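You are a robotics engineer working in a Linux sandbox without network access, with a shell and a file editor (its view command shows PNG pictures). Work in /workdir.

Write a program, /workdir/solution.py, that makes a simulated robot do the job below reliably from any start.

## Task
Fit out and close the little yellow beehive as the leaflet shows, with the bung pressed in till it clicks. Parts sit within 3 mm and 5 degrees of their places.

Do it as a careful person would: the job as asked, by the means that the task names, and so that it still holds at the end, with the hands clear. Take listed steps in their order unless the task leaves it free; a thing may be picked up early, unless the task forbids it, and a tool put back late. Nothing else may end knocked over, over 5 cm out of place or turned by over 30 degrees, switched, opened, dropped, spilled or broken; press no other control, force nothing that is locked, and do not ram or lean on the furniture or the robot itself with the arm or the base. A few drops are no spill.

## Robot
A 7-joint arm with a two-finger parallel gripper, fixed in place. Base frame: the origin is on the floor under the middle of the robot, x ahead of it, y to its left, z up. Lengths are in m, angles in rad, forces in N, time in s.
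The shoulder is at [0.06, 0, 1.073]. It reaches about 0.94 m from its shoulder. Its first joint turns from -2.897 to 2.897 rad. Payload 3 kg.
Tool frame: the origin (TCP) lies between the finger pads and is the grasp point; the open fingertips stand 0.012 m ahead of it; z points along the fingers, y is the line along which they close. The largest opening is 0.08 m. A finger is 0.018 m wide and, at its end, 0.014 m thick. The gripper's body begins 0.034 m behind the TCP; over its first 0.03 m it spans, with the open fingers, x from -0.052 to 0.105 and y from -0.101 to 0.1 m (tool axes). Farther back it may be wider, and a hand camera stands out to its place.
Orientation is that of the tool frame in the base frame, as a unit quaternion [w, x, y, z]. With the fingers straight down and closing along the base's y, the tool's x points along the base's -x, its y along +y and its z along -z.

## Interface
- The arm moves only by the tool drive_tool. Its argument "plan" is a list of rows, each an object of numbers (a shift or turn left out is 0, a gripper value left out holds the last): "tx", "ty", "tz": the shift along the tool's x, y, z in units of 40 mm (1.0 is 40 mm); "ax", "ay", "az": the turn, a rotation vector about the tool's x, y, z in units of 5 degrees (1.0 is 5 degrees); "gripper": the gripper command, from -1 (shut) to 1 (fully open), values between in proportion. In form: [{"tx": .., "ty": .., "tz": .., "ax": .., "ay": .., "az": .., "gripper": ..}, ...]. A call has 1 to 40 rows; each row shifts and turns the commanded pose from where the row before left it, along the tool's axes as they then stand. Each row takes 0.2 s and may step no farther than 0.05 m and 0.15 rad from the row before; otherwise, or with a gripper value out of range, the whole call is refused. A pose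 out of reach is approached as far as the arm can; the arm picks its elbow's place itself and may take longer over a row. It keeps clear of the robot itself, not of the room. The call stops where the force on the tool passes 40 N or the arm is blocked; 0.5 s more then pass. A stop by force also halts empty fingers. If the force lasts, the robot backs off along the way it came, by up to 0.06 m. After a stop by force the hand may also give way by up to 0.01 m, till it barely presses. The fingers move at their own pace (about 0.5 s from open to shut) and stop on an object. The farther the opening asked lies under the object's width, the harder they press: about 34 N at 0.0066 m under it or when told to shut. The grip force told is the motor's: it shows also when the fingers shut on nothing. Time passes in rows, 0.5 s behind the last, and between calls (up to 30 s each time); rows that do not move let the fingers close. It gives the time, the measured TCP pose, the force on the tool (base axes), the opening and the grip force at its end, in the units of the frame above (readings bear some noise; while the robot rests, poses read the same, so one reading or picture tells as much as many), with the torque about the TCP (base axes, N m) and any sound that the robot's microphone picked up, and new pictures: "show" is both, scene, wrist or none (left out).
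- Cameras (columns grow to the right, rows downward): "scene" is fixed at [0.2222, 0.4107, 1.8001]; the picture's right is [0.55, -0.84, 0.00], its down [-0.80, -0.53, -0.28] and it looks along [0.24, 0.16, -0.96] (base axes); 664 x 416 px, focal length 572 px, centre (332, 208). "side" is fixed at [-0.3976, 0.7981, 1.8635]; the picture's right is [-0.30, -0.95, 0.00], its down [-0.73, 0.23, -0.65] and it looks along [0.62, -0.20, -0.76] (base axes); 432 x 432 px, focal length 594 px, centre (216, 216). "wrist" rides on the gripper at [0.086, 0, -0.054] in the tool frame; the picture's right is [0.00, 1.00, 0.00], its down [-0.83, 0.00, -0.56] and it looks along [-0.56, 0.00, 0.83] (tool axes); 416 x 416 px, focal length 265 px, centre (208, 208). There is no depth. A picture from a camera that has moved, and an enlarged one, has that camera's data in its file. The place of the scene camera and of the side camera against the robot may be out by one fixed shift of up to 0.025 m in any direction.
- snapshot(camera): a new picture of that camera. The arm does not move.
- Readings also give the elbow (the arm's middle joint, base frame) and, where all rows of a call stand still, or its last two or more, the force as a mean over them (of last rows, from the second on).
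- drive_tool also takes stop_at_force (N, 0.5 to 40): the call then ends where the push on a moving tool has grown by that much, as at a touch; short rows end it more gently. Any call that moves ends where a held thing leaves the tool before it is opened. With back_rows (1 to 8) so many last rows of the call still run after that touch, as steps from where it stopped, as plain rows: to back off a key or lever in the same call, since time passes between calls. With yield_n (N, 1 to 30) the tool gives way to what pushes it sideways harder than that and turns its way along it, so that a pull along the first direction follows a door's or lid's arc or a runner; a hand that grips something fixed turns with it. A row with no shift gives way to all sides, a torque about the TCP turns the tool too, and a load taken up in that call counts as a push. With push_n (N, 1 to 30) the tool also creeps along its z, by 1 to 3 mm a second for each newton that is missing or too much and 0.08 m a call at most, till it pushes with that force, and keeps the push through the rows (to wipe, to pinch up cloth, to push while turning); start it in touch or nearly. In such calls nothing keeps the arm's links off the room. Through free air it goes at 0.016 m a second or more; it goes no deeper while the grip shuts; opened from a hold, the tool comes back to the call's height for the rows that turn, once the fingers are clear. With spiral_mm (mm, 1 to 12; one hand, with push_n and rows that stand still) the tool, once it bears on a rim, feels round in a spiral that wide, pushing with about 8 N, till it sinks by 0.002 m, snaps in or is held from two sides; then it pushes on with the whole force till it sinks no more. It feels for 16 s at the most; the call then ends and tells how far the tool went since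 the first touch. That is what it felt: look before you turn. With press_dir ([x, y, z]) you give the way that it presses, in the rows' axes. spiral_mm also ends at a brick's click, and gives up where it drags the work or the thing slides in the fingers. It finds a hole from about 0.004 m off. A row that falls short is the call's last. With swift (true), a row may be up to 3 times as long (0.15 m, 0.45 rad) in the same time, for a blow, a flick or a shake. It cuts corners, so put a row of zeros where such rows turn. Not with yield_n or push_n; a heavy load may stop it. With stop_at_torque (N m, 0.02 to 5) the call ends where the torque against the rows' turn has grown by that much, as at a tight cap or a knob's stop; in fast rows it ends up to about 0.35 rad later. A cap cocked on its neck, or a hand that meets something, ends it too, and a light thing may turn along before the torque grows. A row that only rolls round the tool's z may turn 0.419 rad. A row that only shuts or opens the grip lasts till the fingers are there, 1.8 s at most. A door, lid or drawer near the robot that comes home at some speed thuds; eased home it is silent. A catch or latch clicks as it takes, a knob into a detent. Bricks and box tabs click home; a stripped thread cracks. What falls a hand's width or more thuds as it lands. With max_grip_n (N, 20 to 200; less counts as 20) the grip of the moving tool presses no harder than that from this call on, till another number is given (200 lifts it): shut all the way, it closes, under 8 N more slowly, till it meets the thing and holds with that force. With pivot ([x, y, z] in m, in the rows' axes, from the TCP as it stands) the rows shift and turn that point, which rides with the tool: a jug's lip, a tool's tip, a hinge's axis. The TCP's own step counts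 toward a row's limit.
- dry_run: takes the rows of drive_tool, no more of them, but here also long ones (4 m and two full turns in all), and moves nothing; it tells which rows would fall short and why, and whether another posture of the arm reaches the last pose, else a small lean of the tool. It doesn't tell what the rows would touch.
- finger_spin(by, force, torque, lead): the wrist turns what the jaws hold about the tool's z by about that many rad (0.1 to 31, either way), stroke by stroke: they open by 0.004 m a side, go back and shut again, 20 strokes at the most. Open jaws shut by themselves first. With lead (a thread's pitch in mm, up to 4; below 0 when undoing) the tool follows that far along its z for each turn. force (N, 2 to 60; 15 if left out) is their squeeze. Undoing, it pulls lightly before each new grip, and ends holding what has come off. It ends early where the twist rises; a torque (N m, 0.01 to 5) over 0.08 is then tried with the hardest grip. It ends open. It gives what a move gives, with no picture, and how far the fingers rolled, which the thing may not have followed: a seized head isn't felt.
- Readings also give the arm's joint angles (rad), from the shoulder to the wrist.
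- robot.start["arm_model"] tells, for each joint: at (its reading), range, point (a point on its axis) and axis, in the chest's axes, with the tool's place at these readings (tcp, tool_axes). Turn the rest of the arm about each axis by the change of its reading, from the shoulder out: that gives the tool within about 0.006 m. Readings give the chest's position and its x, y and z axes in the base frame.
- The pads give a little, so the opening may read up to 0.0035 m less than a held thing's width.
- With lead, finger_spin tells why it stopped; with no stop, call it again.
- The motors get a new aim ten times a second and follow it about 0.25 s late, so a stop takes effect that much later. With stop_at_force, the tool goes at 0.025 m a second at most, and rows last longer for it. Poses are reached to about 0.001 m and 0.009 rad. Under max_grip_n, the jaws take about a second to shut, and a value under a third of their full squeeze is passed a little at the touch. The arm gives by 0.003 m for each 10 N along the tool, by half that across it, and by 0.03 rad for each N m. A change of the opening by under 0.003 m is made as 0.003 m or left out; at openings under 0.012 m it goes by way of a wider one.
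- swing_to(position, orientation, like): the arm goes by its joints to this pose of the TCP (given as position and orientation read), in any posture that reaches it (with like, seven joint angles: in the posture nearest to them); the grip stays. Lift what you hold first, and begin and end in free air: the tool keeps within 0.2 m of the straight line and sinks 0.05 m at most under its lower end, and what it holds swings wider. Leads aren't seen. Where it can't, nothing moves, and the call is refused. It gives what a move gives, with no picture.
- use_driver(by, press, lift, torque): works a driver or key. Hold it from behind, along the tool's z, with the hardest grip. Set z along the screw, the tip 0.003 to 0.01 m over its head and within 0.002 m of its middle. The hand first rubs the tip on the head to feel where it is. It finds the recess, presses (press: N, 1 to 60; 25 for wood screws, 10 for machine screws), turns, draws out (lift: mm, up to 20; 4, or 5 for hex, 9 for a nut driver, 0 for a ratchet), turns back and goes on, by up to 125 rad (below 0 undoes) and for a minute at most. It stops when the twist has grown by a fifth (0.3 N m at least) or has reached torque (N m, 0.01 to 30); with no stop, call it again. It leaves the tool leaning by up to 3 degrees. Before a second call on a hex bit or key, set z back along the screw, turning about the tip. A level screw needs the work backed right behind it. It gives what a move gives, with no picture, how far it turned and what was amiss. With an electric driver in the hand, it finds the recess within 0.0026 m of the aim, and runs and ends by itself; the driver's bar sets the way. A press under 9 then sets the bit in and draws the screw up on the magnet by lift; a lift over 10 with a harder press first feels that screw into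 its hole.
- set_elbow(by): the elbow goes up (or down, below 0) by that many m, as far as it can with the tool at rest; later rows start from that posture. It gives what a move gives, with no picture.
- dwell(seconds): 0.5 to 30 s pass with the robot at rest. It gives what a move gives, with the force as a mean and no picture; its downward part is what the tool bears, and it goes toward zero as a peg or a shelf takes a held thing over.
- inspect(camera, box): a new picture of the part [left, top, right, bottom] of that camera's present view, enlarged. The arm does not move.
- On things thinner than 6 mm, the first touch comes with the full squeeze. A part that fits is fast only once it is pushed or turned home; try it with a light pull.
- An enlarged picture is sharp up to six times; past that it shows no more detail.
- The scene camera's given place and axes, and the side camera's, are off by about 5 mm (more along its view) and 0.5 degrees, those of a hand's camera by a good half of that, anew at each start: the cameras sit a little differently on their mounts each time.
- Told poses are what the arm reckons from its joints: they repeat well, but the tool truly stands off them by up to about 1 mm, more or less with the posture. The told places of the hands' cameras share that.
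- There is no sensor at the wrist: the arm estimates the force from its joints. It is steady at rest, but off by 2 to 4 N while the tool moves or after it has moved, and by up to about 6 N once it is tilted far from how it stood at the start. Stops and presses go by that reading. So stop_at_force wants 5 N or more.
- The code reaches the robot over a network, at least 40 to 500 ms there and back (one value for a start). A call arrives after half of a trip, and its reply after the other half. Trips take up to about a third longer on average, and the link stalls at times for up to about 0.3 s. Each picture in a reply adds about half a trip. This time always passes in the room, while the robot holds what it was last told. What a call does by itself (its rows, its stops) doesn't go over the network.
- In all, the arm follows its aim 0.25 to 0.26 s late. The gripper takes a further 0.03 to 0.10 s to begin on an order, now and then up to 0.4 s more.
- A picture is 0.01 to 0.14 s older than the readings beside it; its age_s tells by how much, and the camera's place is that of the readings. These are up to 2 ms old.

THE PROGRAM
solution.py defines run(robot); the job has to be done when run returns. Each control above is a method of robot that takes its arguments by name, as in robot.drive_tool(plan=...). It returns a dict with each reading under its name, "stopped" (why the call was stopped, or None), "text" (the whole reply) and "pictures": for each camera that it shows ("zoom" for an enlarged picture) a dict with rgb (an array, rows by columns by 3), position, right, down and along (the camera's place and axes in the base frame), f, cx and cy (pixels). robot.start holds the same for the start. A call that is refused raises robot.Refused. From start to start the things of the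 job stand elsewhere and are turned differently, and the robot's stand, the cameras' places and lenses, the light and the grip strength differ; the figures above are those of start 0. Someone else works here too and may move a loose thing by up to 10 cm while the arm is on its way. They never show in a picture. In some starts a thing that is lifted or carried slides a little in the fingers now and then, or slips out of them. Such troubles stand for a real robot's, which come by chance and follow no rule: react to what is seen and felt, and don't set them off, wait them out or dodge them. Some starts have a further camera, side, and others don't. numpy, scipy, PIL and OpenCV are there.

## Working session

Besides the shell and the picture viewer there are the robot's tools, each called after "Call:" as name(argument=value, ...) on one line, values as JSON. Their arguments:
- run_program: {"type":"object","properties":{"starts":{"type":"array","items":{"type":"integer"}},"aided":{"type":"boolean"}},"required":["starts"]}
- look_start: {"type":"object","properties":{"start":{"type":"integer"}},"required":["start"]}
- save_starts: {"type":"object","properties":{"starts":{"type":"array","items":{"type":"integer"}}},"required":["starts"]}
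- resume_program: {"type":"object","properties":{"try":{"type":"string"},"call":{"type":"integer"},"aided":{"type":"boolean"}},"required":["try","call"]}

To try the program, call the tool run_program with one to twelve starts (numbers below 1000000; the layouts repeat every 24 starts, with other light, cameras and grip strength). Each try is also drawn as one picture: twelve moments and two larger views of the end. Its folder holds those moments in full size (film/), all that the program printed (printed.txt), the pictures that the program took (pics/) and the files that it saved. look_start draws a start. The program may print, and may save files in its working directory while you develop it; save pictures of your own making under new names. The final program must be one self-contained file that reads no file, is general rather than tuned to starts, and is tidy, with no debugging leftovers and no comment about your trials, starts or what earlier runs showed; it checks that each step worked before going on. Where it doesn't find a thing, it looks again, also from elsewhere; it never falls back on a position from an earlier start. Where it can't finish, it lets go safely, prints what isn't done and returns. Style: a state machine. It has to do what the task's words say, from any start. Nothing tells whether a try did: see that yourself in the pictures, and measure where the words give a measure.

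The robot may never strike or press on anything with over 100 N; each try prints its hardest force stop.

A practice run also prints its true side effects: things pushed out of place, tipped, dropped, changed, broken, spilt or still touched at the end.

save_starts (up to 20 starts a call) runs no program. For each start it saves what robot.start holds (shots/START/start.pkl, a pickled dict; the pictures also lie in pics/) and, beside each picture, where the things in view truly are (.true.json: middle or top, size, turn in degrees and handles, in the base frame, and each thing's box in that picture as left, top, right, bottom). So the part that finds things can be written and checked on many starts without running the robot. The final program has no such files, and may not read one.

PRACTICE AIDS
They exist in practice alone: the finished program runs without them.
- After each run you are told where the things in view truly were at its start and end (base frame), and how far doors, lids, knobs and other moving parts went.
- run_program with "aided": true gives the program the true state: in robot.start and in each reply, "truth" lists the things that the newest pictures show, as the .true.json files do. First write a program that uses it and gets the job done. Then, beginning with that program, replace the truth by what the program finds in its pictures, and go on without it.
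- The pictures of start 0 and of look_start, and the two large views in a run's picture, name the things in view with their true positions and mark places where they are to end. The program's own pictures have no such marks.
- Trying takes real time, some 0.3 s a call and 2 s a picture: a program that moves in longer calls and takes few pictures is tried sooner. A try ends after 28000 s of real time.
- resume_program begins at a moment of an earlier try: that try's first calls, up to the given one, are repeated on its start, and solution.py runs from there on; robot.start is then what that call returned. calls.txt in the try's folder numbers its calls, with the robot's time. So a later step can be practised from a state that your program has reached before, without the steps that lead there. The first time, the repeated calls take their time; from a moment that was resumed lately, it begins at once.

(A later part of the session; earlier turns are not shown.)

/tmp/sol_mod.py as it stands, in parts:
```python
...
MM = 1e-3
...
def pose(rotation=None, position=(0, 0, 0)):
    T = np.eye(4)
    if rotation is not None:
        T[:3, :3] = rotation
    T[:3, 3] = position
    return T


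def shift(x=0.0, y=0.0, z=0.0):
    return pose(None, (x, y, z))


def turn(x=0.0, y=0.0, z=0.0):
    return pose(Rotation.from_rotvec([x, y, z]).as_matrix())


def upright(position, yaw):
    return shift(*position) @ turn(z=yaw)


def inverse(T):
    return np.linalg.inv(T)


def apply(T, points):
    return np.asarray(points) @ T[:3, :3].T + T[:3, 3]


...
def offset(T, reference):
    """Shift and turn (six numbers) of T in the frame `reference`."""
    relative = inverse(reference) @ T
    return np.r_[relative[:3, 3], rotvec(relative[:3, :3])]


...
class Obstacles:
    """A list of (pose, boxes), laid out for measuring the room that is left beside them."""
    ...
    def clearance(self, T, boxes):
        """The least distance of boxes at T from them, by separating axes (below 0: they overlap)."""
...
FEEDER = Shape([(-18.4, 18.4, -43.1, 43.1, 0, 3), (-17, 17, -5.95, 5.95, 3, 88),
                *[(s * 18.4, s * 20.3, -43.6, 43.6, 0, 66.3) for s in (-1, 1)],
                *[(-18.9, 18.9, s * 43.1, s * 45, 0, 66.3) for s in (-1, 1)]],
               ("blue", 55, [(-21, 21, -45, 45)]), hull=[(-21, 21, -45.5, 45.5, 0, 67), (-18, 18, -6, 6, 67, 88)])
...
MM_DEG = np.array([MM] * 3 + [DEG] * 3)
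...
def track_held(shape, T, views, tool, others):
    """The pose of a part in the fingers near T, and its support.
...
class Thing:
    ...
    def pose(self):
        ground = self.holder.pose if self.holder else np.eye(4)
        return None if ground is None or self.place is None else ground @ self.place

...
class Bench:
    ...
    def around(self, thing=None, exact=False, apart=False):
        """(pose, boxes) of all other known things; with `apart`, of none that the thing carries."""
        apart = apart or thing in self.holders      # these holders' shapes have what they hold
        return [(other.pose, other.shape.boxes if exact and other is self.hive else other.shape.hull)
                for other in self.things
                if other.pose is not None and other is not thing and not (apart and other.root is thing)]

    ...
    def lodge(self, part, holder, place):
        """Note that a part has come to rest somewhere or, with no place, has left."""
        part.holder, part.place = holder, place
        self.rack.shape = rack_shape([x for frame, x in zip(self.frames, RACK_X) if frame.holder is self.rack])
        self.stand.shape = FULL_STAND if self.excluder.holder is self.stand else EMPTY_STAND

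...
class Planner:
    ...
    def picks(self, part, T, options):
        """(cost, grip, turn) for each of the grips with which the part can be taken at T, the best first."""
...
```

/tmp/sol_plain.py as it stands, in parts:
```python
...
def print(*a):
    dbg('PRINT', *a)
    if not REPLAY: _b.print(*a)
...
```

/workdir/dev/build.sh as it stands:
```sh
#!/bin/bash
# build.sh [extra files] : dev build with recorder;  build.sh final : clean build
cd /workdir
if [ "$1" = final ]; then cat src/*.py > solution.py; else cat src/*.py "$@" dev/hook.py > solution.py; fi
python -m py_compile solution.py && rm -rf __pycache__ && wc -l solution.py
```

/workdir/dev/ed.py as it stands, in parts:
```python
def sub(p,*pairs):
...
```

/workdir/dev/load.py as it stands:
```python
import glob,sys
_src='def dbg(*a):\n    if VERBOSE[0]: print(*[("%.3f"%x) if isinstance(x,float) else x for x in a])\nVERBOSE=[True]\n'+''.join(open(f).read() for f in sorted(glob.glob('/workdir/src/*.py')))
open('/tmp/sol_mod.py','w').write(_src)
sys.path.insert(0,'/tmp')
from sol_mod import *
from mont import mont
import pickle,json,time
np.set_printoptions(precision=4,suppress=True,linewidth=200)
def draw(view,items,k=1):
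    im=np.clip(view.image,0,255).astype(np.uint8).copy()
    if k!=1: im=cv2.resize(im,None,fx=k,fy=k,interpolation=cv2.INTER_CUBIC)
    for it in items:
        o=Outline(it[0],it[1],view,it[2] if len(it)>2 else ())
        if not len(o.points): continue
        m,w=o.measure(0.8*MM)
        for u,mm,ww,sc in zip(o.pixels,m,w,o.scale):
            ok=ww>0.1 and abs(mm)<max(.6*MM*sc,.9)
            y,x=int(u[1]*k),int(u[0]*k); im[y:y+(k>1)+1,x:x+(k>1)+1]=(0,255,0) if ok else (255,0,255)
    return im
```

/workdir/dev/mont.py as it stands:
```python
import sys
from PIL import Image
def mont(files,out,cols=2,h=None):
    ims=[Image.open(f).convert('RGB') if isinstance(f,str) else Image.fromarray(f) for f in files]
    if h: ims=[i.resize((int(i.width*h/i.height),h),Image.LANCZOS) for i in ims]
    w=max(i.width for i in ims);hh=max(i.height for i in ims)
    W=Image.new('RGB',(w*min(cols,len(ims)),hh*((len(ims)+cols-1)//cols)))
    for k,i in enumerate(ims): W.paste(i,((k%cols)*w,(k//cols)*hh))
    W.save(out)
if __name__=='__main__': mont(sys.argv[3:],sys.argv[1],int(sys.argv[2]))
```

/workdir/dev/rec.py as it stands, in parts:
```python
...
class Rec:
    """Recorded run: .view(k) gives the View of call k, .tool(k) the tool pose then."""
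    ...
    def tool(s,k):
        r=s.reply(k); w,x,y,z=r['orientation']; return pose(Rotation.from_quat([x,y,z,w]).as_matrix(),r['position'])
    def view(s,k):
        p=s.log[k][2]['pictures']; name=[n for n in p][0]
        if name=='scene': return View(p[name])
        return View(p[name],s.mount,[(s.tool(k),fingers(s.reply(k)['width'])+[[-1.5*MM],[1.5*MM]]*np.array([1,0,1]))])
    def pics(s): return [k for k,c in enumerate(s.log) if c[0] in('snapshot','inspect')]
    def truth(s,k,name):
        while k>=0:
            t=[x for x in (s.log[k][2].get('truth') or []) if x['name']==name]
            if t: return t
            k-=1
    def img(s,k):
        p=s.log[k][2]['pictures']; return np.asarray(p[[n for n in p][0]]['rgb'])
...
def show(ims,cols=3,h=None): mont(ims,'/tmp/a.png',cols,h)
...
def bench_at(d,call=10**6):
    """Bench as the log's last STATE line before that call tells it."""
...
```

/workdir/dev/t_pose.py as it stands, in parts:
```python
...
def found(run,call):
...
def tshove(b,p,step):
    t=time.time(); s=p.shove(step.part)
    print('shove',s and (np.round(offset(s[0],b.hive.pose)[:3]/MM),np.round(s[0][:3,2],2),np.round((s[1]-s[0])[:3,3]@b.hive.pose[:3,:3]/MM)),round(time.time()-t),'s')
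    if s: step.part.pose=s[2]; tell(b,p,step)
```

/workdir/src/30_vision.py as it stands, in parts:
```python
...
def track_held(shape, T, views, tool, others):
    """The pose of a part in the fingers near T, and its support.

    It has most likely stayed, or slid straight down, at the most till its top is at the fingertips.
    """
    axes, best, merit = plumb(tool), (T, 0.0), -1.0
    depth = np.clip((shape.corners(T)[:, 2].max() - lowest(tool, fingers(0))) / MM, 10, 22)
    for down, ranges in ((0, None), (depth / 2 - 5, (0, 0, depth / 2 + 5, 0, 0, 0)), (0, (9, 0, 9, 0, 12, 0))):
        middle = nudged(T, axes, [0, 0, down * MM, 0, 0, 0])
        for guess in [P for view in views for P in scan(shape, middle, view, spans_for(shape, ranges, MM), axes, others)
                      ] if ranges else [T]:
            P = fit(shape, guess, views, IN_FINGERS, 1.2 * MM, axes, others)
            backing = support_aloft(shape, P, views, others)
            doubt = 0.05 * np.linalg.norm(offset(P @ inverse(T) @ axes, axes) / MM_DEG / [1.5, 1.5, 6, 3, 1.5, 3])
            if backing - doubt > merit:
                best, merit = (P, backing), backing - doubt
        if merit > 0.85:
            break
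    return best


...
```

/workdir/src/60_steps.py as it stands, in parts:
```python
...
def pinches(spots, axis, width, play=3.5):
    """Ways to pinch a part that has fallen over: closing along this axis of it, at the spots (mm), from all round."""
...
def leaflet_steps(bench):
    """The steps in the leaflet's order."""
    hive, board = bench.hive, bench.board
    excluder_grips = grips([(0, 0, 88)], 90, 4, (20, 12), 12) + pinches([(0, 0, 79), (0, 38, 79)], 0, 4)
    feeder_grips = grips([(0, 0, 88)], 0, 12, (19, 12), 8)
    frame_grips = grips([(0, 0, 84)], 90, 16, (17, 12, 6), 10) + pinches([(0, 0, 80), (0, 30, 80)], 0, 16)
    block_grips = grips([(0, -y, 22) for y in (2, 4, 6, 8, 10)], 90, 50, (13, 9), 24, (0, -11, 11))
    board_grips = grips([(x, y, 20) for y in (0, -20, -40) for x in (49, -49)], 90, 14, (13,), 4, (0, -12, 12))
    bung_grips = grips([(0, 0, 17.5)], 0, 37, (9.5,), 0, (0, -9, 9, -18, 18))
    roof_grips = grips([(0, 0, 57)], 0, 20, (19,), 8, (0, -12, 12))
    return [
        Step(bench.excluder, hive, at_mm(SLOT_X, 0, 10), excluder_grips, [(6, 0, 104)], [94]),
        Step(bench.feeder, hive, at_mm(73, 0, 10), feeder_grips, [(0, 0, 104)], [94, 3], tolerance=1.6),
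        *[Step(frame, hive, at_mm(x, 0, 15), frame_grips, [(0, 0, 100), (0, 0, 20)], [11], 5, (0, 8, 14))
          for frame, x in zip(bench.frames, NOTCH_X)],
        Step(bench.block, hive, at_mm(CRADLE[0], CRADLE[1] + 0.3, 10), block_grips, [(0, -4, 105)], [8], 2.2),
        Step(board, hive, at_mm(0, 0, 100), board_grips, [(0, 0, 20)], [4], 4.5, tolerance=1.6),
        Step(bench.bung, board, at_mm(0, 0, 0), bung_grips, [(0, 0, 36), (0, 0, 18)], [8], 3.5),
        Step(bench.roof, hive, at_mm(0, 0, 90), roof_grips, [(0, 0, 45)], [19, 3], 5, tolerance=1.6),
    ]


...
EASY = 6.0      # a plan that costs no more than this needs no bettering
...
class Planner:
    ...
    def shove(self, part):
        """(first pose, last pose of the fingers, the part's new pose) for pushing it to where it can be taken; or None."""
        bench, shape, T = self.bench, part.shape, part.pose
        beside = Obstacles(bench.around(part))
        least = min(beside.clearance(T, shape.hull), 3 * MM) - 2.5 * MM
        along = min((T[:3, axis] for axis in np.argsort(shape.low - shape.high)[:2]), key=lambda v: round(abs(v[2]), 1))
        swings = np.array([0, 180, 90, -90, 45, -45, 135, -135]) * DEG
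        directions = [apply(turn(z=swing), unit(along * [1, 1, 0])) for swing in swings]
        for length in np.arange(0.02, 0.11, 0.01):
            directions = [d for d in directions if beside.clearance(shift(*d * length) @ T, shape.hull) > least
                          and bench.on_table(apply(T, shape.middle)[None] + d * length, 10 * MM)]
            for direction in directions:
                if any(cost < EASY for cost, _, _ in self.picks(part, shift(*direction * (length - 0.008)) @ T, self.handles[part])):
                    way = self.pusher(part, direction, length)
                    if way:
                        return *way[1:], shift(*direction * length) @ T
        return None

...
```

```bash
cd /workdir/dev; cat t_pose.py rec.py ed.py lg rng ev.py; cat drops.py; ls ../runs | tail -30
```

```text
# t_pose.py RUN CALL : plan for the part in the last FOUND pose before that call
from rec import *
import sys,time
def found(run,call):
    b=bench_at(run,call); txt=Rec(run).txt
    m=[x for x in re.finditer(r'\[(\d+)\] FOUND! \S+ \S+ \[([^\]]*)\]',txt) if int(x[1])<=call][-1]
    name=[x for x in re.finditer(r'\[(\d+)\] == RECOVER (.*)',txt) if int(x[1])<=call][-1][2]
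    T=nudged(b.hive.pose,b.hive.pose,np.array(m[2].split(),float)*MM_DEG)
    steps=leaflet_steps(b); step=[s for s in steps if s.part.name==name][0]
    T=nearest_turn(step.part.shape.alike(T),b.hive.pose)
    b.lodge(step.part,b.table,inverse(b.table.pose)@T)
    return b,Planner(b,steps),step
def tell(b,p,step):
    t=time.time(); pl=p.plan(step)
    if not pl: print('no plan; picks',len(p.picks(step.part,step.part.pose,p.handles[step.part])),round(time.time()-t),'s'); return
    tool=step.part.pose@pl.pick@pl.grip.entry
    print('cost %.1f'%pl.cost,'grip',np.round(pl.grip.tool[:3,3]/MM),'w',pl.grip.width,'z',np.round(tool[:3,2],2),'aside' if pl.step.aside else 'direct',pl.step.base.name,np.round(offset(pl.step.goal@pl.place,pl.step.base.pose)/MM_DEG),'z',np.round((pl.step.goal@pl.place@pl.grip.tool)[:3,2],2),round(time.time()-t),'s')
    return pl
if __name__=='__main__':
    for a in sys.argv[1:]:
        run,call=a.split(':'); tell(*found(run,int(call)))
def tshove(b,p,step):
    t=time.time(); s=p.shove(step.part)
    print('shove',s and (np.round(offset(s[0],b.hive.pose)[:3]/MM),np.round(s[0][:3,2],2),np.round((s[1]-s[0])[:3,3]@b.hive.pose[:3,:3]/MM)),round(time.time()-t),'s')
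    if s: step.part.pose=s[2]; tell(b,p,step)
from load import *
import re
class Rec:
    """Recorded run: .view(k) gives the View of call k, .tool(k) the tool pose then."""
    def __init__(s,d):
        if not d.startswith('/'): d=(glob.glob('/workdir/runs/%s'%d)+glob.glob('/workdir/runs/%s_*'%d))[0]
        s.d=d; s.log=sum((pickle.load(open(f,'rb')) for f in sorted(glob.glob(d+'/rec*.pkl'))),[]); s.txt=open(d+'/log.txt').read()
        m=re.findall(r'mount \[([^\]]*)\]',s.txt)
        s.mount=nudged(np.eye(4),np.eye(4),np.array(m[-1].split(),float)*MM_DEG) if m else np.eye(4)
    def reply(s,k):
        while 'position' not in s.log[k][2]: k-=1
        return s.log[k][2]
    def tool(s,k):
        r=s.reply(k); w,x,y,z=r['orientation']; return pose(Rotation.from_quat([x,y,z,w]).as_matrix(),r['position'])
    def view(s,k):
        p=s.log[k][2]['pictures']; name=[n for n in p][0]
        if name=='scene': return View(p[name])
        return View(p[name],s.mount,[(s.tool(k),fingers(s.reply(k)['width'])+[[-1.5*MM],[1.5*MM]]*np.array([1,0,1]))])
    def pics(s): return [k for k,c in enumerate(s.log) if c[0] in('snapshot','inspect')]
    def truth(s,k,name):
        while k>=0:
            t=[x for x in (s.log[k][2].get('truth') or []) if x['name']==name]
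            if t: return t
            k-=1
    def img(s,k):
        p=s.log[k][2]['pictures']; return np.asarray(p[[n for n in p][0]]['rgb'])
    def T(s,k,name,near=None):
        t=s.truth(k,name); 
        if near is not None: t=sorted(t,key=lambda x:np.linalg.norm(np.array(x['centre'])-near))
        return t[0]
def show(ims,cols=3,h=None): mont(ims,'/tmp/a.png',cols,h)
class _R: pass
def bench_at(d,call=10**6):
    """Bench as the log's last STATE line before that call tells it."""
    d=(glob.glob('/workdir/runs/%s'%d)+glob.glob('/workdir/runs/%s_*'%d))[0]; txt=open(d+'/log.txt').read()
    m=[x for x in re.finditer(r'\[(\d+)\] STATE (.*)',txt) if int(x[1])<=call][-1]
    r=_R(); r.start=pickle.load(open('/workdir/shots/0/start.pkl','rb'))
    if glob.glob(d+'/rec*.pkl'): r.start=pickle.load(open(sorted(glob.glob(d+'/rec*.pkl'))[0],'rb'))[0][2]
    b=Bench(Arm(r)); names={t.name:t for t in [b.table,*b.things]}; st=eval(m[2])
    mm=re.findall(r'mount \[([^\]]*)\]',txt); b.arm.mount=nudged(np.eye(4),np.eye(4),np.array(mm[-1].split(),float)*MM_DEG)
    P={n:None if T is None else pose(Rotation.from_matrix(np.array(T)[:,:3]).as_matrix(),np.array(T)[:,3]) for n,h,T in st}
    for n,h,T in st:
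        b.lodge(names[n],names.get(h),None if T is None else (inverse(P[h]) if h else np.eye(4))@P[n])
    first=eval(re.search(r'STATE (.*)',txt)[1]); c=np.vstack([names[n].shape.corners(inverse(b.table.pose)@np.vstack([T,[0,0,0,1]])) for n,h,T in first if h=='table' and n!='leaflet' and T])
    b.extent=ConvexHull(c[:,:2]).equations
    return b
def sub(p,*pairs):
    p='/workdir/src/'+p if '/' not in p else p
    s=open(p).read()
    for a,b in pairs:
        if isinstance(a,tuple):
            i=s.index(a[0]); j=s.index(a[1],i) if a[1] else len(s); s=s[:i]+b+s[j:]
        else:
            assert s.count(a)==1,(p,a,s.count(a)); s=s.replace(a,b)
    open(p,'w').write(s)
#!/bin/bash
# lg RUN [from-pattern] : condensed log
grep -v "STATE\|  at \|travel \|== LOC\|== CAR\|== REL\|== CHE\|== GRA\|== INS" $(ls -d /workdir/runs/$1 /workdir/runs/$1_* 2>/dev/null | head -1)/log.txt | sed 's/stopped in row [0-9]*: the force on the tool changed by as much as was asked[^[]*/touch /; s/  */ /g; s/-0\. /0 /g; s/ 0\. / 0 /g' | cut -c1-${W:-120} | sed -n "/${2:-.}/,\$p"
#!/bin/bash
W=${4:-105} /workdir/dev/lg $1 | awk -F'[][]' -v a=$2 -v b=$3 '$2>=a && $2<=b' | grep -v "STOP touch\|lookout\|at grasp"; echo
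# ev.py RUNPREFIX... : one-line score of aided runs from the last truth, plus notable log lines
import sys,pickle,glob,re,numpy as np
SEAT={'queen excluder':[(46,0,54)],'bee feeder':[(73,0,54)],'comb frame':[(x,0,57) for x in(22,-12,-46,-80)],'entrance block':[(-30,-73,21)],'crown board':[(0,0,110)],'feed hole bung':[(0,0,109)],'hive roof':[(0,0,118.5)]}
def score(tr):
    h=[t for t in tr if 'mating' in t['name']][0]; a=np.radians(h['yaw']); R=np.array([[np.cos(a),-np.sin(a),0],[np.sin(a),np.cos(a),0],[0,0,1]])
    o=np.array([*h['centre'][:2],h['foot_top_z'][0]])+R@[0,.018,0]; out=[]; ok=True
    for n,seats in SEAT.items():
        ts=[t for t in tr if t['name']==n]
        for s in seats:
            if not ts: out.append('?'); ok=False; continue
            t=min(ts,key=lambda t:np.linalg.norm((t['centre']-o)@R*1000-s)); d=np.linalg.norm((t['centre']-o)@R*1000-s)
            ang=max(abs((t['yaw']-h['yaw']+90)%180-90)*('bung' not in n),t['tilt'])
            out.append('%.1f'%d+('/%d'%ang if ang>1 else '')); ok&=bool(d<3 and ang<5)
    return ('OK  ' if ok else 'BAD ')+' '.join(out)
for p in sys.argv[1:]:
  for d in sorted(glob.glob('/workdir/runs/%s*'%p),key=lambda d:(d.split('_')[0],int(d.split('start')[-1].split('_')[0]))):
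    try: log=sum((pickle.load(open(f,'rb')) for f in sorted(glob.glob(d+'/rec*.pkl'))),[]); txt=open(d+'/log.txt').read()
    except Exception as e: print(d,e); continue
    tr={}
    for c in log:
        new={}
        for t in c[2].get('truth') or []: new.setdefault(t['name'],[]).append(t)
        for k,v in new.items():
            if len(v)>=len(tr.get(k,[])): tr[k]=v
    tr=sum(tr.values(),[])
    notes=[]
    for m in re.finditer(r'\[(\d+)\] +(SLIPPED|BLOCKED|EXC|PRINT|REVIEW \w+ \w*|HELD1|INSERT FAILED|BASE NOT|== SEARCH|SOUND heard (?!snap)\w+|[A-Z]{4,}!\S*)',txt): notes.append('%s@%s'%(m[2].strip().replace('== ','').replace('SOUND heard ',''),m[1]))
    print(d.split('/')[-1],len(log),score(tr) if tr else '',' '.join(notes)[:330])


import random as _random
DROP = {'left': None, 'done': set(), 'rng': None}
DROP_ONLY = None
_carry, _drive = Job.carry, Arm.drive
def _carry2(self):
    if DROP['rng'] is None: DROP['rng'] = _random.Random(int(self.arm.mount[0, 3] * 1e9))
    name = self.part.name
    if name not in DROP['done'] and not self.todo[0].aside and (DROP_ONLY is None or any(w in name for w in DROP_ONLY)):
        DROP['done'].add(name)
        there = self.over_seat(self.plan.step.halts[0])
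        d = (there - self.arm.aim)[:3, 3]
        DROP['left'] = DROP['rng'].uniform(0.15, 0.98) * (np.linalg.norm(d[:2]) + abs(d[2]))
    try: return _carry(self)
    finally: DROP['left'] = None
def _drive2(self, poses, **options):
    if DROP['left'] is not None and self.load:
        for k, (A, B) in enumerate(zip([self.aim] + poses, poses)):
            DROP['left'] -= np.linalg.norm((A - B)[:3, 3])
            if DROP['left'] < 0:
                DROP['left'] = None
                _drive(self, poses[:k + 1], **options)
                self.open(max(self.width + 4 * MM, 13 * MM)); dbg('INDUCED!')
                self.shut()
                raise Slipped
    return _drive(self, poses, **options)
Job.carry, Arm.drive = _carry2, _drive2
019_start1
019_start27
019_start28
019_start3
019_start30
019_start31
020_start1
020_start28
020_start32
020_start34
021_start3
022_start27
023_start25
024_start5
024_start54
025_start29
025_start78
026_start24
026_start26
026_start33
026_start35
027_start35
028_start35
029_start35
030_start33
031_start33
032_start36
032_start37
032_start38
032_start39
```

```bash
cd /workdir/dev; python ev.py 032; ./rng 032_start39 75 125 130; cat t_held.py
```

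```text
032_start36 149 BAD 0.8 1.0 108.7/18 142.4/18 176.2/18 210.1/18 111.1/29 259.8 403.0 335.2 thud@132 SLIPPED@132 FOUND!@146 PRINT@146
032_start37 496 OK  1.1 0.4 1.1 0.3 0.3 0.3 0.7 2.1 2.1 0.9 HELD1@49 HELD1@471 INSERT FAILED@471
032_start38 346 BAD 1.2 1.3 0.7 0.8 0.8 0.7 420.0/80 364.8/89 378.6 331.9/7 REVIEW feeder 0@26 HELD1@44 REVIEW excluder holder@198 INSERT FAILED@222 HELD1@273 SEARCH@340 PRINT@344
032_start39 342 BAD 1.3 61.0/43 167.0 198.9 231.4 264.3 104.0/6 301.4 413.7 327.9/5 INSERT FAILED@99 HELD1@115 INSERT FAILED@115 HELD1@129 INSERT FAILED@129 HELD1@145 INSERT FAILED@145 HELD1@161 INSERT FAILED@161 SLIPPED@175 FOUND!@189 HELD1@210 HELD1@222 INSERT FAILED@222 HELD1@226 HELD1@237 INSERT FAILED@237 HELD1@241 HELD1@253 INSERT FAILED@253 HELD1@257 HELD1@269 INSERT FAILED@269 HELD1@273 HELD1@285 INSERT
[84] shut 12.100 [ 0.68 -0.02 -0.16 -0.04 0.01 -0.23] [-0.4 0.1 -0.6]
[91] held 0.416 [ 0 0. 0.2 -0.2 0 0 ]
[91] follow hive body 1.000 [0 -0.2 -0.1 0 0 0. ] seen 0.184
[97] mouth False [-0.2 0.3 15.3 -0.1 -0.1 0.2]
[97] down False [-0.2 0.3 15.3 -0.1 -0.1 0.2] [-1. 2.6 0.9]
[99] held 0.235 [ 0.2 0 -0.8 0 0 0. ]
[99] INSERT FAILED 15.309
[103] held 0.428 [ 0 0.1 0.2 -0.2 0 0 ]
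[103] follow hive body 1.000 [-0.1 -0.1 0.1 0 0 0 ] seen 0.180
[113] mouth False [-0.2 0.4 15.2 -0.1 0 0.2]
[113] down False [-0.2 0.4 15.2 -0.1 0 0.2] [-0.2 0.9 -0.7]
[115] HELD1 0.388 [-0.5 0 4.2 -0.1 0 0 ]
[115] INSERT FAILED 15.183
[119] held 0.437 [0 0 0.1 -0.1 -0.1 0 ]
[119] follow hive body 1.000 [-0.1 0.2 0 0 0 0 ] seen 0.177

from slides import *
SH={'comb frame':FRAME,'queen excluder':EXCLUDER,'bee feeder':FEEDER,'entrance block':BLOCK,'crown board':BOARD,'hive roof':ROOF,'feed hole bung':BUNG}
def heldpics(r):
    for name,k,j,t in holds(r):
        yield name,k,j,[i for i in r.pics() if k<i<j]
if __name__=='__main__':
    r=Rec('018_start2'); ims=[]
    for name,k,j,ps in list(heldpics(r))[:3]:
        print(name,k,j,ps)
        ims+= [r.img(ps[2]),r.img(ps[3])]
    show(ims,3,400)
```

```bash
cd /workdir/dev; cat slides.py; cat > t_slide.py <<'E'
from rec import *
r=Rec('032_start39')
print([ (k,r.log[k][0]) for k in range(86,93)])
for k in (90,91,209,210):
    print(k,r.log[k][0], r.tool(k)[:3,3], [ (t['centre'],t['yaw'],t['tilt']) for t in r.truth(k,'bee feeder')])
show([r.img(k) for k in (90,91,209,210)],2,480)
E
python t_slide.py
```

```text
from rec import *
NAMES=['comb frame','queen excluder','bee feeder','entrance block','crown board','hive roof','feed hole bung']
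def holds(r):
    k=0
    while k<len(r.log):
        c=r.log[k]
        if c[0]=='drive_tool' and c[1]['plan'][0].get('gripper')==-1.0 and c[2]['width']>0.002:
            p=np.array(c[2]['position']); t=min([t for t in c[2]['truth'] if t['name'] in NAMES],key=lambda t:np.linalg.norm(np.array([*t['centre'][:2],t['foot_top_z'][1]])-p)*(0.3 if 'crown' in t['name'] else 1))
            j=k+1
            while j<len(r.log) and not(r.log[j][0]=='drive_tool' and ('gripper' in r.log[j][1]['plan'][0] or r.log[j][2]['width']<0.5*c[2]['width'])): j+=1
            yield t['name'],k,j,t
            k=j
        else: k+=1
if __name__=='__main__':
 for p in sys.argv[1:]:
  for d in sorted(glob.glob('/workdir/runs/%s*'%p)):
    r=Rec(d); out=[]
    for name,k,j,t in holds(r):
        rel0=apply(inverse(r.tool(k)),t['centre']); last=rel0; ev=[]
        for i in range(k+1,j):
            if r.log[i][0]!='drive_tool': continue
            ts=[x for x in r.log[i][2]['truth'] if x['name']==name]
            if not ts: continue
            x=min(ts,key=lambda x:np.linalg.norm(apply(inverse(r.tool(i)),x['centre'])-last)); rel=apply(inverse(r.tool(i)),x['centre'])
            if np.linalg.norm(rel-last)>2.2*MM: ev.append('%d(+%d):%s t%d'%(i,i-k,np.round((rel-rel0)/MM).astype(int),x['tilt'])); last=rel
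        if j<len(r.log) and 'gripper' not in r.log[j][1]['plan'][0]: ev.append('OUT %d(+%d)'%(j,j-k))
        if ev: out.append(name.split()[-1]+' '+' '.join(ev[:4]))
    print(d.split('/')[-1],' | '.join(out))
[(86, 'drive_tool'), (87, 'drive_tool'), (88, 'drive_tool'), (89, 'drive_tool'), (90, 'snapshot'), (91, 'inspect'), (92, 'drive_tool')]
90 snapshot [0.5056 0.4754 0.9346] [([0.506, 0.475, 0.882], -45.0, 0)]
91 inspect [0.5056 0.4754 0.9346] [([0.506, 0.475, 0.882], -45.0, 0)]
209 snapshot [0.5092 0.4735 0.9354] [([0.51, 0.473, 0.879], -45.0, 1)]
210 inspect [0.5092 0.4735 0.9354] [([0.51, 0.473, 0.879], -45.0, 1)]
```

View /tmp/a.png

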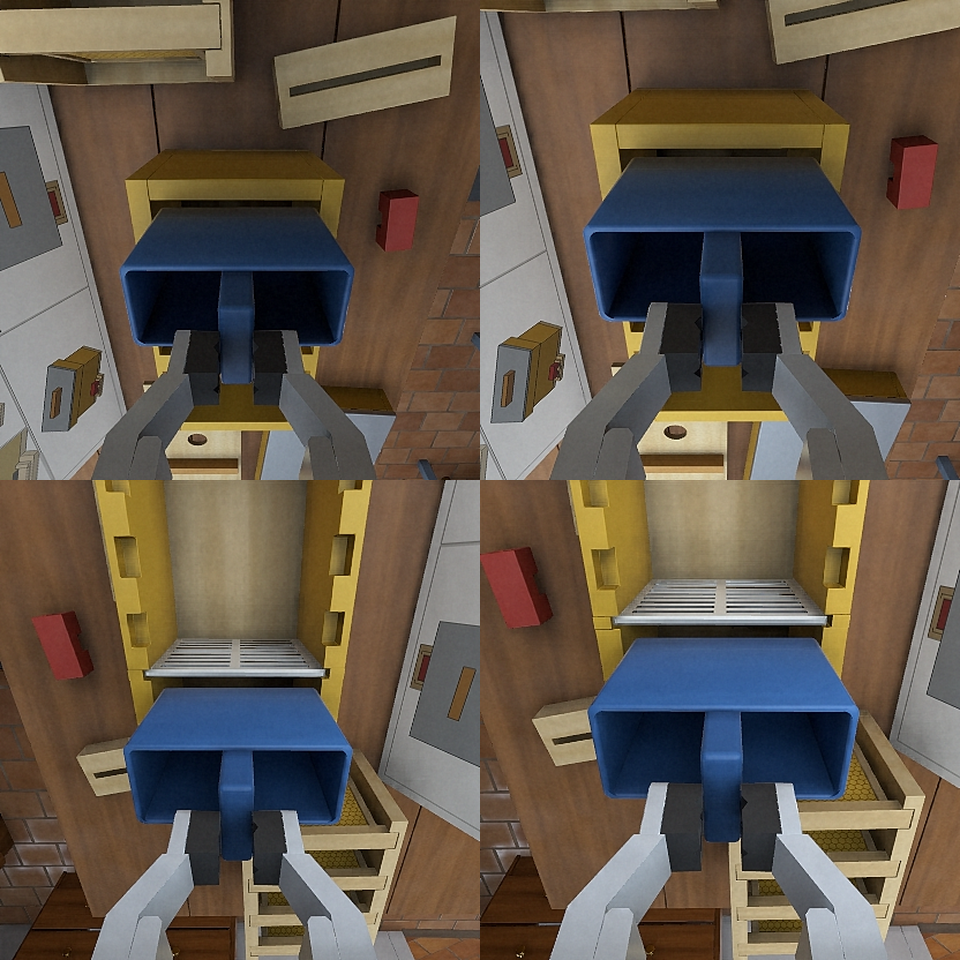

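```bash
cd /workdir/dev; cat load.py | head -40; cat > t_slide.py <<'E'
from rec import *
r=Rec('032_start39')
ims=[]
for k0,k in ((84,91),(203,210)):
    ks=[i for i in range(k-12,k) if r.log[i][0]=='drive_tool' and r.log[i][1]['plan'][0].get('gripper')==-1.0][-1]
    t0=r.truth(ks,'bee feeder')[0]; t=r.truth(k,'bee feeder')[0]
    def P(t): return upright((*t['centre'][:2],t['centre'][2]-0.044),np.radians(t['yaw']))
    print(t0,t)
    for sp in (0,1,2,3):
        held=inverse(r.tool(ks))@P(t0)@turn(z=sp*np.pi/2)
        T=r.tool(k)@held
        views=[r.view(k-1),r.view(k)]
        b=bench_at('032_start39',k); b.lodge(b.feeder,None,None)
        G,back=track_held(FEEDER,T,views,r.tool(k),b.around(exact=True))
        print(sp,'found',np.round(offset(G,T)/MM_DEG,1),back,'true',np.round(offset(P(t)@turn(z=sp*np.pi/2),T)/MM_DEG,1))
E
python t_slide.py
```

```text
import glob,sys
_src='def dbg(*a):\n    if VERBOSE[0]: print(*[("%.3f"%x) if isinstance(x,float) else x for x in a])\nVERBOSE=[True]\n'+''.join(open(f).read() for f in sorted(glob.glob('/workdir/src/*.py')))
open('/tmp/sol_mod.py','w').write(_src)
sys.path.insert(0,'/tmp')
from sol_mod import *
from mont import mont
import pickle,json,time
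np.set_printoptions(precision=4,suppress=True,linewidth=200)
def draw(view,items,k=1):
    im=np.clip(view.image,0,255).astype(np.uint8).copy()
    if k!=1: im=cv2.resize(im,None,fx=k,fy=k,interpolation=cv2.INTER_CUBIC)
    for it in items:
        o=Outline(it[0],it[1],view,it[2] if len(it)>2 else ())
        if not len(o.points): continue
        m,w=o.measure(0.8*MM)
        for u,mm,ww,sc in zip(o.pixels,m,w,o.scale):
            ok=ww>0.1 and abs(mm)<max(.6*MM*sc,.9)
            y,x=int(u[1]*k),int(u[0]*k); im[y:y+(k>1)+1,x:x+(k>1)+1]=(0,255,0) if ok else (255,0,255)
    return im
{'name': 'bee feeder', 'centre': [0.606, 0.265, 0.784], 'size': [0.042, 0.091, 0.088], 'yaw': -25.0, 'tilt': 0, 'foot_top_z': [0.74, 0.828]} {'name': 'bee feeder', 'centre': [0.506, 0.475, 0.882], 'size': [0.042, 0.091, 0.088], 'yaw': -45.0, 'tilt': 0, 'foot_top_z': [0.838, 0.926]}
0 found [  0.4  -0.4 -15.   -0.2   0.   -0.2] 0.8692618334809175 true [ -0.   -0.  -14.3   0.    0.1  -0.5]
1 found [ 0. -0. -0. -0. -0.  0.] 0.07715889723964918 true [ -0.    0.  -14.3   0.1  -0.   -0.5]
2 found [ -0.4   0.4 -15.    0.2  -0.   -0.2] 0.8692618334809175 true [  0.    0.  -14.3  -0.   -0.1  -0.5]
3 found [-0.  0. -0.  0.  0.  0.] 0.07715889751981204 true [  0.   -0.  -14.3  -0.1   0.   -0.5]
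{'name': 'bee feeder', 'centre': [0.505, 0.475, 0.794], 'size': [0.042, 0.091, 0.088], 'yaw': -47.0, 'tilt': 0, 'foot_top_z': [0.75, 0.838]} {'name': 'bee feeder', 'centre': [0.51, 0.473, 0.879], 'size': [0.042, 0.091, 0.088], 'yaw': -45.0, 'tilt': 1, 'foot_top_z': [0.835, 0.924]}
0 found [  0.3  -0.6 -15.7  -0.3  -0.1  -0.1] 0.4737516823598152 true [  1.4  -0.1 -18.5  -0.1   0.5   0.6]
1 found [-0.1  0.  -0.1  0.   0.1  0. ] 0.18942690462959635 true [ -0.1  -1.4 -18.5   0.5   0.1   0.6]
2 found [ -0.3   0.6 -15.7   0.3   0.1  -0.1] 0.4737516833964177 true [ -1.4   0.1 -18.5   0.1  -0.5   0.6]
3 found [ 0.1 -0.  -0.1 -0.  -0.1  0. ] 0.18942690575024768 true [  0.1   1.4 -18.5  -0.5  -0.1   0.6]
```

```bash
cd /workdir/dev; cat > /tmp/e.py <<'E'
from ed import sub
sub('30_vision.py',('''    for down, ranges in ((0, None), (depth / 2 - 5, (0, 0, depth / 2 + 5, 0, 0, 0)), (0, (9, 0, 9, 0, 12, 0))):''',
'''    for down, ranges in ((0, None), (depth / 2 - 2, (2, 0, depth / 2 + 4, 0, 0, 0)), (0, (9, 0, 9, 0, 12, 0))):'''))
E
PYTHONPATH=.:$PYTHONPATH python /tmp/e.py; python t_slide.py | grep "^[02]"
```

```text
0 found [  0.4  -0.4 -15.   -0.2   0.   -0.2] 0.8692618334809175 true [ -0.   -0.  -14.3   0.    0.1  -0.5]
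2 found [ -0.4   0.4 -15.    0.2  -0.   -0.2] 0.8692618334809175 true [  0.    0.  -14.3  -0.   -0.1  -0.5]
0 found [  1.8   0.7 -18.6   0.3  -0.    0.1] 0.8582653771127973 true [  1.4  -0.1 -18.5  -0.1   0.5   0.6]
2 found [ -1.8  -0.7 -18.6  -0.3   0.    0.1] 0.8582653772830963 true [ -1.4   0.1 -18.5   0.1  -0.5   0.6]
```

```bash
cd /workdir/dev; ./rng 032_start36 120 150 140; cat > t_x.py <<'E'
from t_pose import *
b,p,step=found('032_start36',146)
part=step.part; T=part.pose
print(np.round(offset(T,b.hive.pose)/MM_DEG,1), np.round(offset(b.rack.pose,b.hive.pose)/MM_DEG), 'shoulder',np.round(apply(inverse(b.hive.pose),b.arm.reach.shoulder)/MM))
print(np.round((inverse(b.hive.pose)@T)[:3,:3],2))
for ax,s in((0,1),(0,-1),(1,1),(1,-1)):
  for L in (0.02,0.03,0.04,0.05,0.06,0.08,0.1):
    d=b.hive.pose[:3,ax]*s
    T2=shift(*d*L)@T
    w=p.picks(part,T2,p.handles[part])
    print(ax,s,L,round(Obstacles(b.around(part)).clearance(T2,part.shape.hull)/MM,1),len(w),w and (round(w[0][0],1),np.round(w[0][1].tool[:3,3]/MM)))
r=Rec('032_start36'); ks=[k for k in r.pics() if k>132]
show([r.img(k) for k in ks[:6]],3,400)
E
python t_x.py
```

```text
[129] shut 14.900 [ 0.16 0.46 0.18 -0.13 0.06 0.01] [-1.6 -2.5 -0.1]
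[132] STOP stopped in row 15: the held thing left the tool; the commanded pose is now the measured one [0.575, 0.4855, 0.945] [-2.1, 0.6, 0.
[132] SOUND heard thud
[132] SLIPPED [113. 5. 113.]
[132] == SLIPPED comb frame 1
[133] == RECOVER comb frame 1
[140] HUNT comb frame 1 [[[0.69806, 0.71604, -0.00354, 0.57592], [-0.71604, 0.69806, 0.00135, 0.48596], [0.00343, 0.00159, 0.99999, 0.85387]
[142] follow crown board 0.956 [-1.9 0.3 -0.3 0 0 0. ] seen 0.508
[146] cand 1.063 0.712 0.2023 0.496 0.000 [0.582 0.466 0.781] 18
[146] cand 0.019 0.301 0.0783 0.377 0.473 [0.574 0.464 0.783] 162
[146] cand 0.431 0.277 0.08984 0.365 0.045 [0.587 0.469 0.797] 95
[146] cand 0.228 0.287 0.0651 0.381 0.238 [0.584 0.467 0.789] 83
[146] cand 0.222 0.255 0.01373 0.458 0.185 [0.661 0.486 0.837] 105
[146] cand 0.222 0.229 0.02463 0.438 0.163 [0.663 0.489 0.829] 112
[146] cand 0.327 0.244 -0.02231 0.353 0.000 [0.581 0.467 0.782] 0
[146] cand 0.139 0.202 -0.04886 0.285 0.100 [0.575 0.464 0.786] 179
[146] cand 0.147 0.123 -0.06158 0.286 0.000 [0.586 0.468 0.797] 91
[146] cand -0.141 0.255 -0.03107 0.117 0.400 [0.584 0.467 0.789] 90
[146] cand -0.119 0.154 -0.01938 0.489 0.400 [0.661 0.486 0.835] 91
[146] cand 0.054 0.194 -0.02478 0.406 0.236 [0.664 0.488 0.829] 91
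[146] cand 0.230 0.117 -0.0461 0.532 0.000 [0.663 0.483 0.833] 90
[146] cand -0.197 0.089 -0.02388 0.461 0.400 [0.665 0.476 0.824] 90
[146] cand -0.109 0.174 -0.03693 0.515 0.400 [0.662 0.484 0.836] 90
[146] cand 0.062 0.127 -0.0511 0.515 0.169 [0.665 0.476 0.822] 92
[146] cand 0.072 0.173 -0.04535 0.522 0.212 [0.66 0.486 0.839] 90
[146] cand -0.197 0.097 -0.04492 0.506 0.400 [0.665 0.477 0.82 ] 86
[146] cand -0.283 0.125 -0.03802 0.103 0.400 [0.676 0.477 0.802] 4
[146] cand -0.162 0.161 -0.0648 0.473 0.400 [0.66 0.48 0.832] 90
[146] cand 0.225 0.103 -0.02472 -0.009 -0.150 [0.673 0.481 0.797] 0
[146] cand -0.073 0.320 -0.02748 -0.180 0.311 [0.574 0.487 0.833] 1
[146] cand 0.225 0.103 -0.02472 -0.009 -0.150 [0.673 0.481 0.797] 0
[146] FOUND! 0.712 0.496 [143.5 -4.8 1. -0.2 -17.9 -0.5] middle [0.5817 0.4664 0.7813] lean 17.994
[146] == CHOOSE comb frame 1
[146] == GIVE_UP comb frame 1
[146] PRINT Not done: comb frame 1, comb frame 2, comb frame 3, comb frame 4, entrance block, crown board, bung, roof
[146] == FINISH comb frame 1
[148] cpu 58.346

[143.5  -4.8   1.   -0.2 -17.9  -0.5] [255.  64.  -0.  -0.   0.  -5.] shoulder [  93. -703.  334.]
[[ 0.95  0.01 -0.31]
 [-0.01  1.    0.  ]
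 [ 0.31 -0.    0.95]]
0 1 0.02 -18.3 0 []
0 1 0.03 -21.6 0 []
0 1 0.04 -28.6 0 []
0 1 0.05 -31.1 0 []
0 1 0.06 -31.9 0 []
0 1 0.08 -33.5 0 []
0 1 0.1 -35.1 0 []
0 -1 0.02 -14.9 0 []
0 -1 0.03 -22.3 0 []
0 -1 0.04 -18.8 0 []
0 -1 0.05 -28.8 0 []
0 -1 0.06 -33.9 0 []
0 -1 0.08 -14.9 0 []
0 -1 0.1 -11.4 0 []
1 1 0.02 0.5 0 []
1 1 0.03 0.5 0 []
1 1 0.04 0.5 0 []
1 1 0.05 0.5 0 []
1 1 0.06 0.5 0 []
1 1 0.08 0.5 2 (np.float64(4.4), array([ 0., 28., 88.]))
1 1 0.1 0.5 4 (np.float64(4.7), array([-0., -0., 91.]))
1 -1 0.02 -3.2 0 []
1 -1 0.03 -5.4 0 []
1 -1 0.04 -7.6 10 (np.float64(3.0), array([ 0., 32., 83.]))
1 -1 0.05 -9.9 22 (np.float64(1.7), array([ 0., 30., 80.]))
1 -1 0.06 -12.1 30 (np.float64(1.5), array([ 0., 30., 80.]))
1 -1 0.08 -16.5 100 (np.float64(0.4), array([-0., -2., 82.]))
1 -1 0.1 -19.9 134 (np.float64(0.0), array([-0., -1., 80.]))
```

View /tmp/a.png

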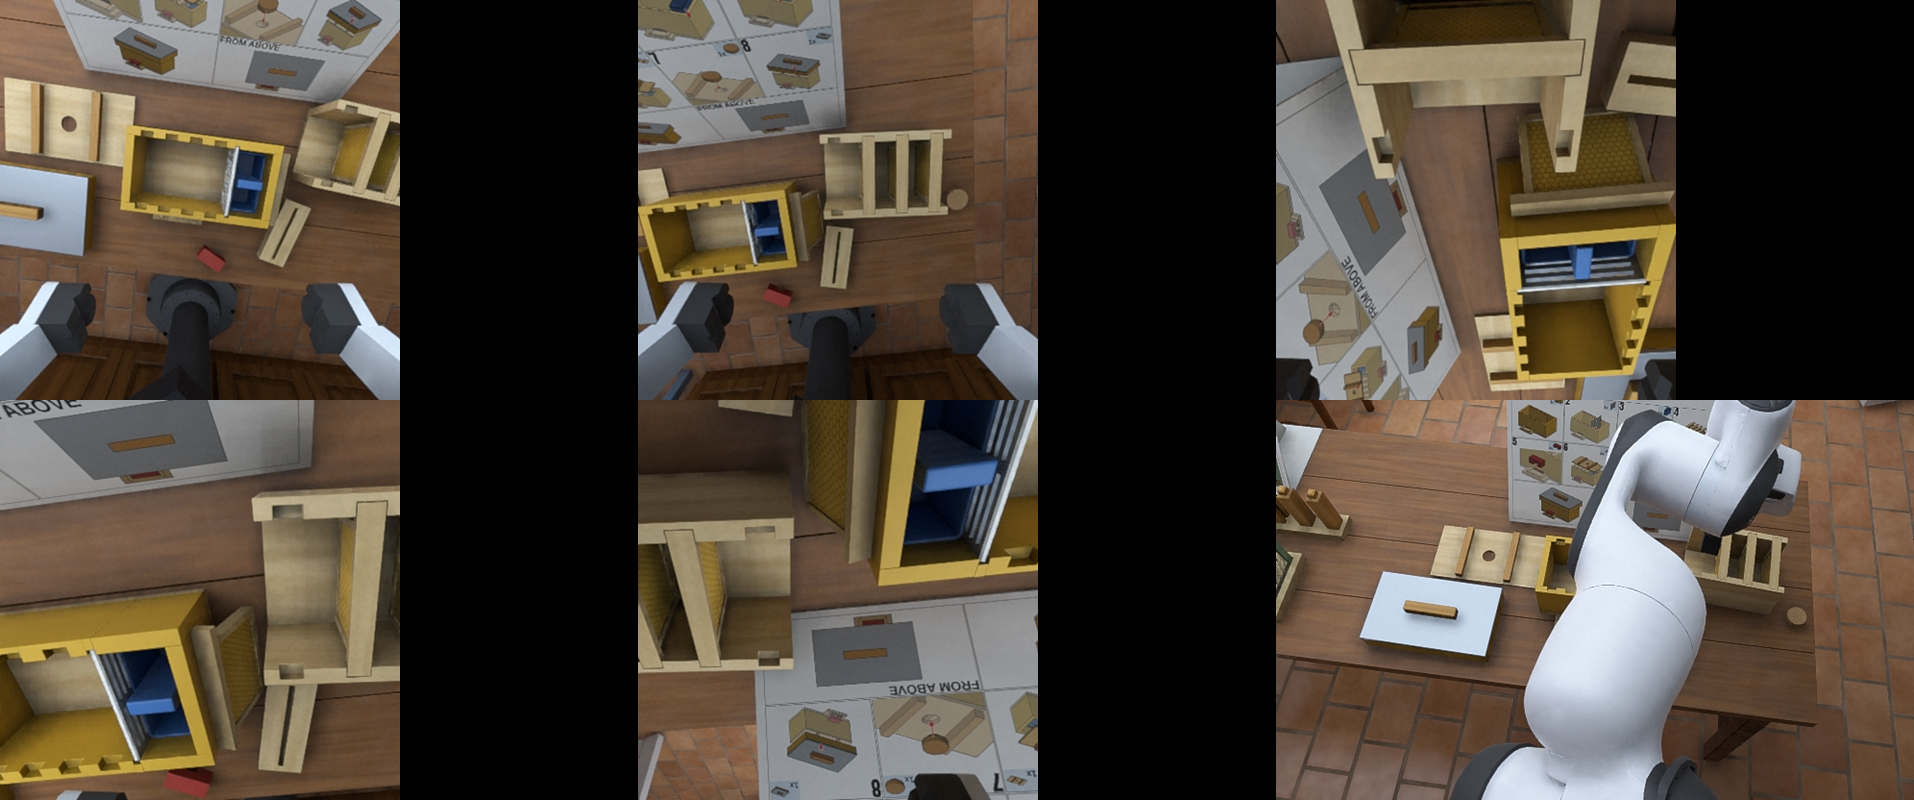

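```bash
cd /workdir/dev; cat > /tmp/e.py <<'E'
from ed import sub
sub('60_steps.py',
('''        for length in np.arange(0.02, 0.11, 0.01):
            directions = [d for d in directions if beside.clearance(shift(*d * length) @ T, shape.hull) > least
''','''        for length in np.arange(0.02, 0.11, 0.01):
            directions = [d for d in directions if beside.clearance(shift(*d * length) @ T, shape.hull) > least - length / 5
'''),
('''                if any(cost < EASY for cost, _, _ in self.picks(part, shift(*direction * (length - 0.008)) @ T, self.handles[part])):
''','''                nearly = shift(*direction * (length - 5 * MM)) @ T
                if any(cost < EASY for cost, _, _ in self.picks(part, nearly, self.handles[part])):
'''),
('''pinches([(0, 0, 80), (0, 30, 80)], 0, 16)''','''pinches([(0, 0, 80), (0, 24, 80), (0, 38, 80)], 0, 16)'''),
('''        """(first pose, last pose of the fingers, the part's new pose) for pushing it to where it can be taken; or None."""
''','''        """(first pose, last pose of the fingers, the part's new pose) for pushing it to where it can be taken; or None.

        On its way the part may brush along its neighbours.
        """
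'''))
E
PYTHONPATH=.:$PYTHONPATH python /tmp/e.py; cat > t_x.py <<'E'
from t_pose import *
tshove(*found('032_start36',146))
E
python t_x.py
```

```text
shove (array([128.,  72.,  82.]), array([-0., -0., -1.]), array([ -0., -51.,   0.])) 1 s
cost 3.7 grip [ 0. 41. 87.] w 0.016 z [ 0.49  0.08 -0.87] direct hive body [-80.  -0.  15.   0.   0. 180.] z [ 0.29  0.29 -0.91] 0 s
```

```bash
cd /workdir; dev/build.sh
```

```text
2248 solution.py
```

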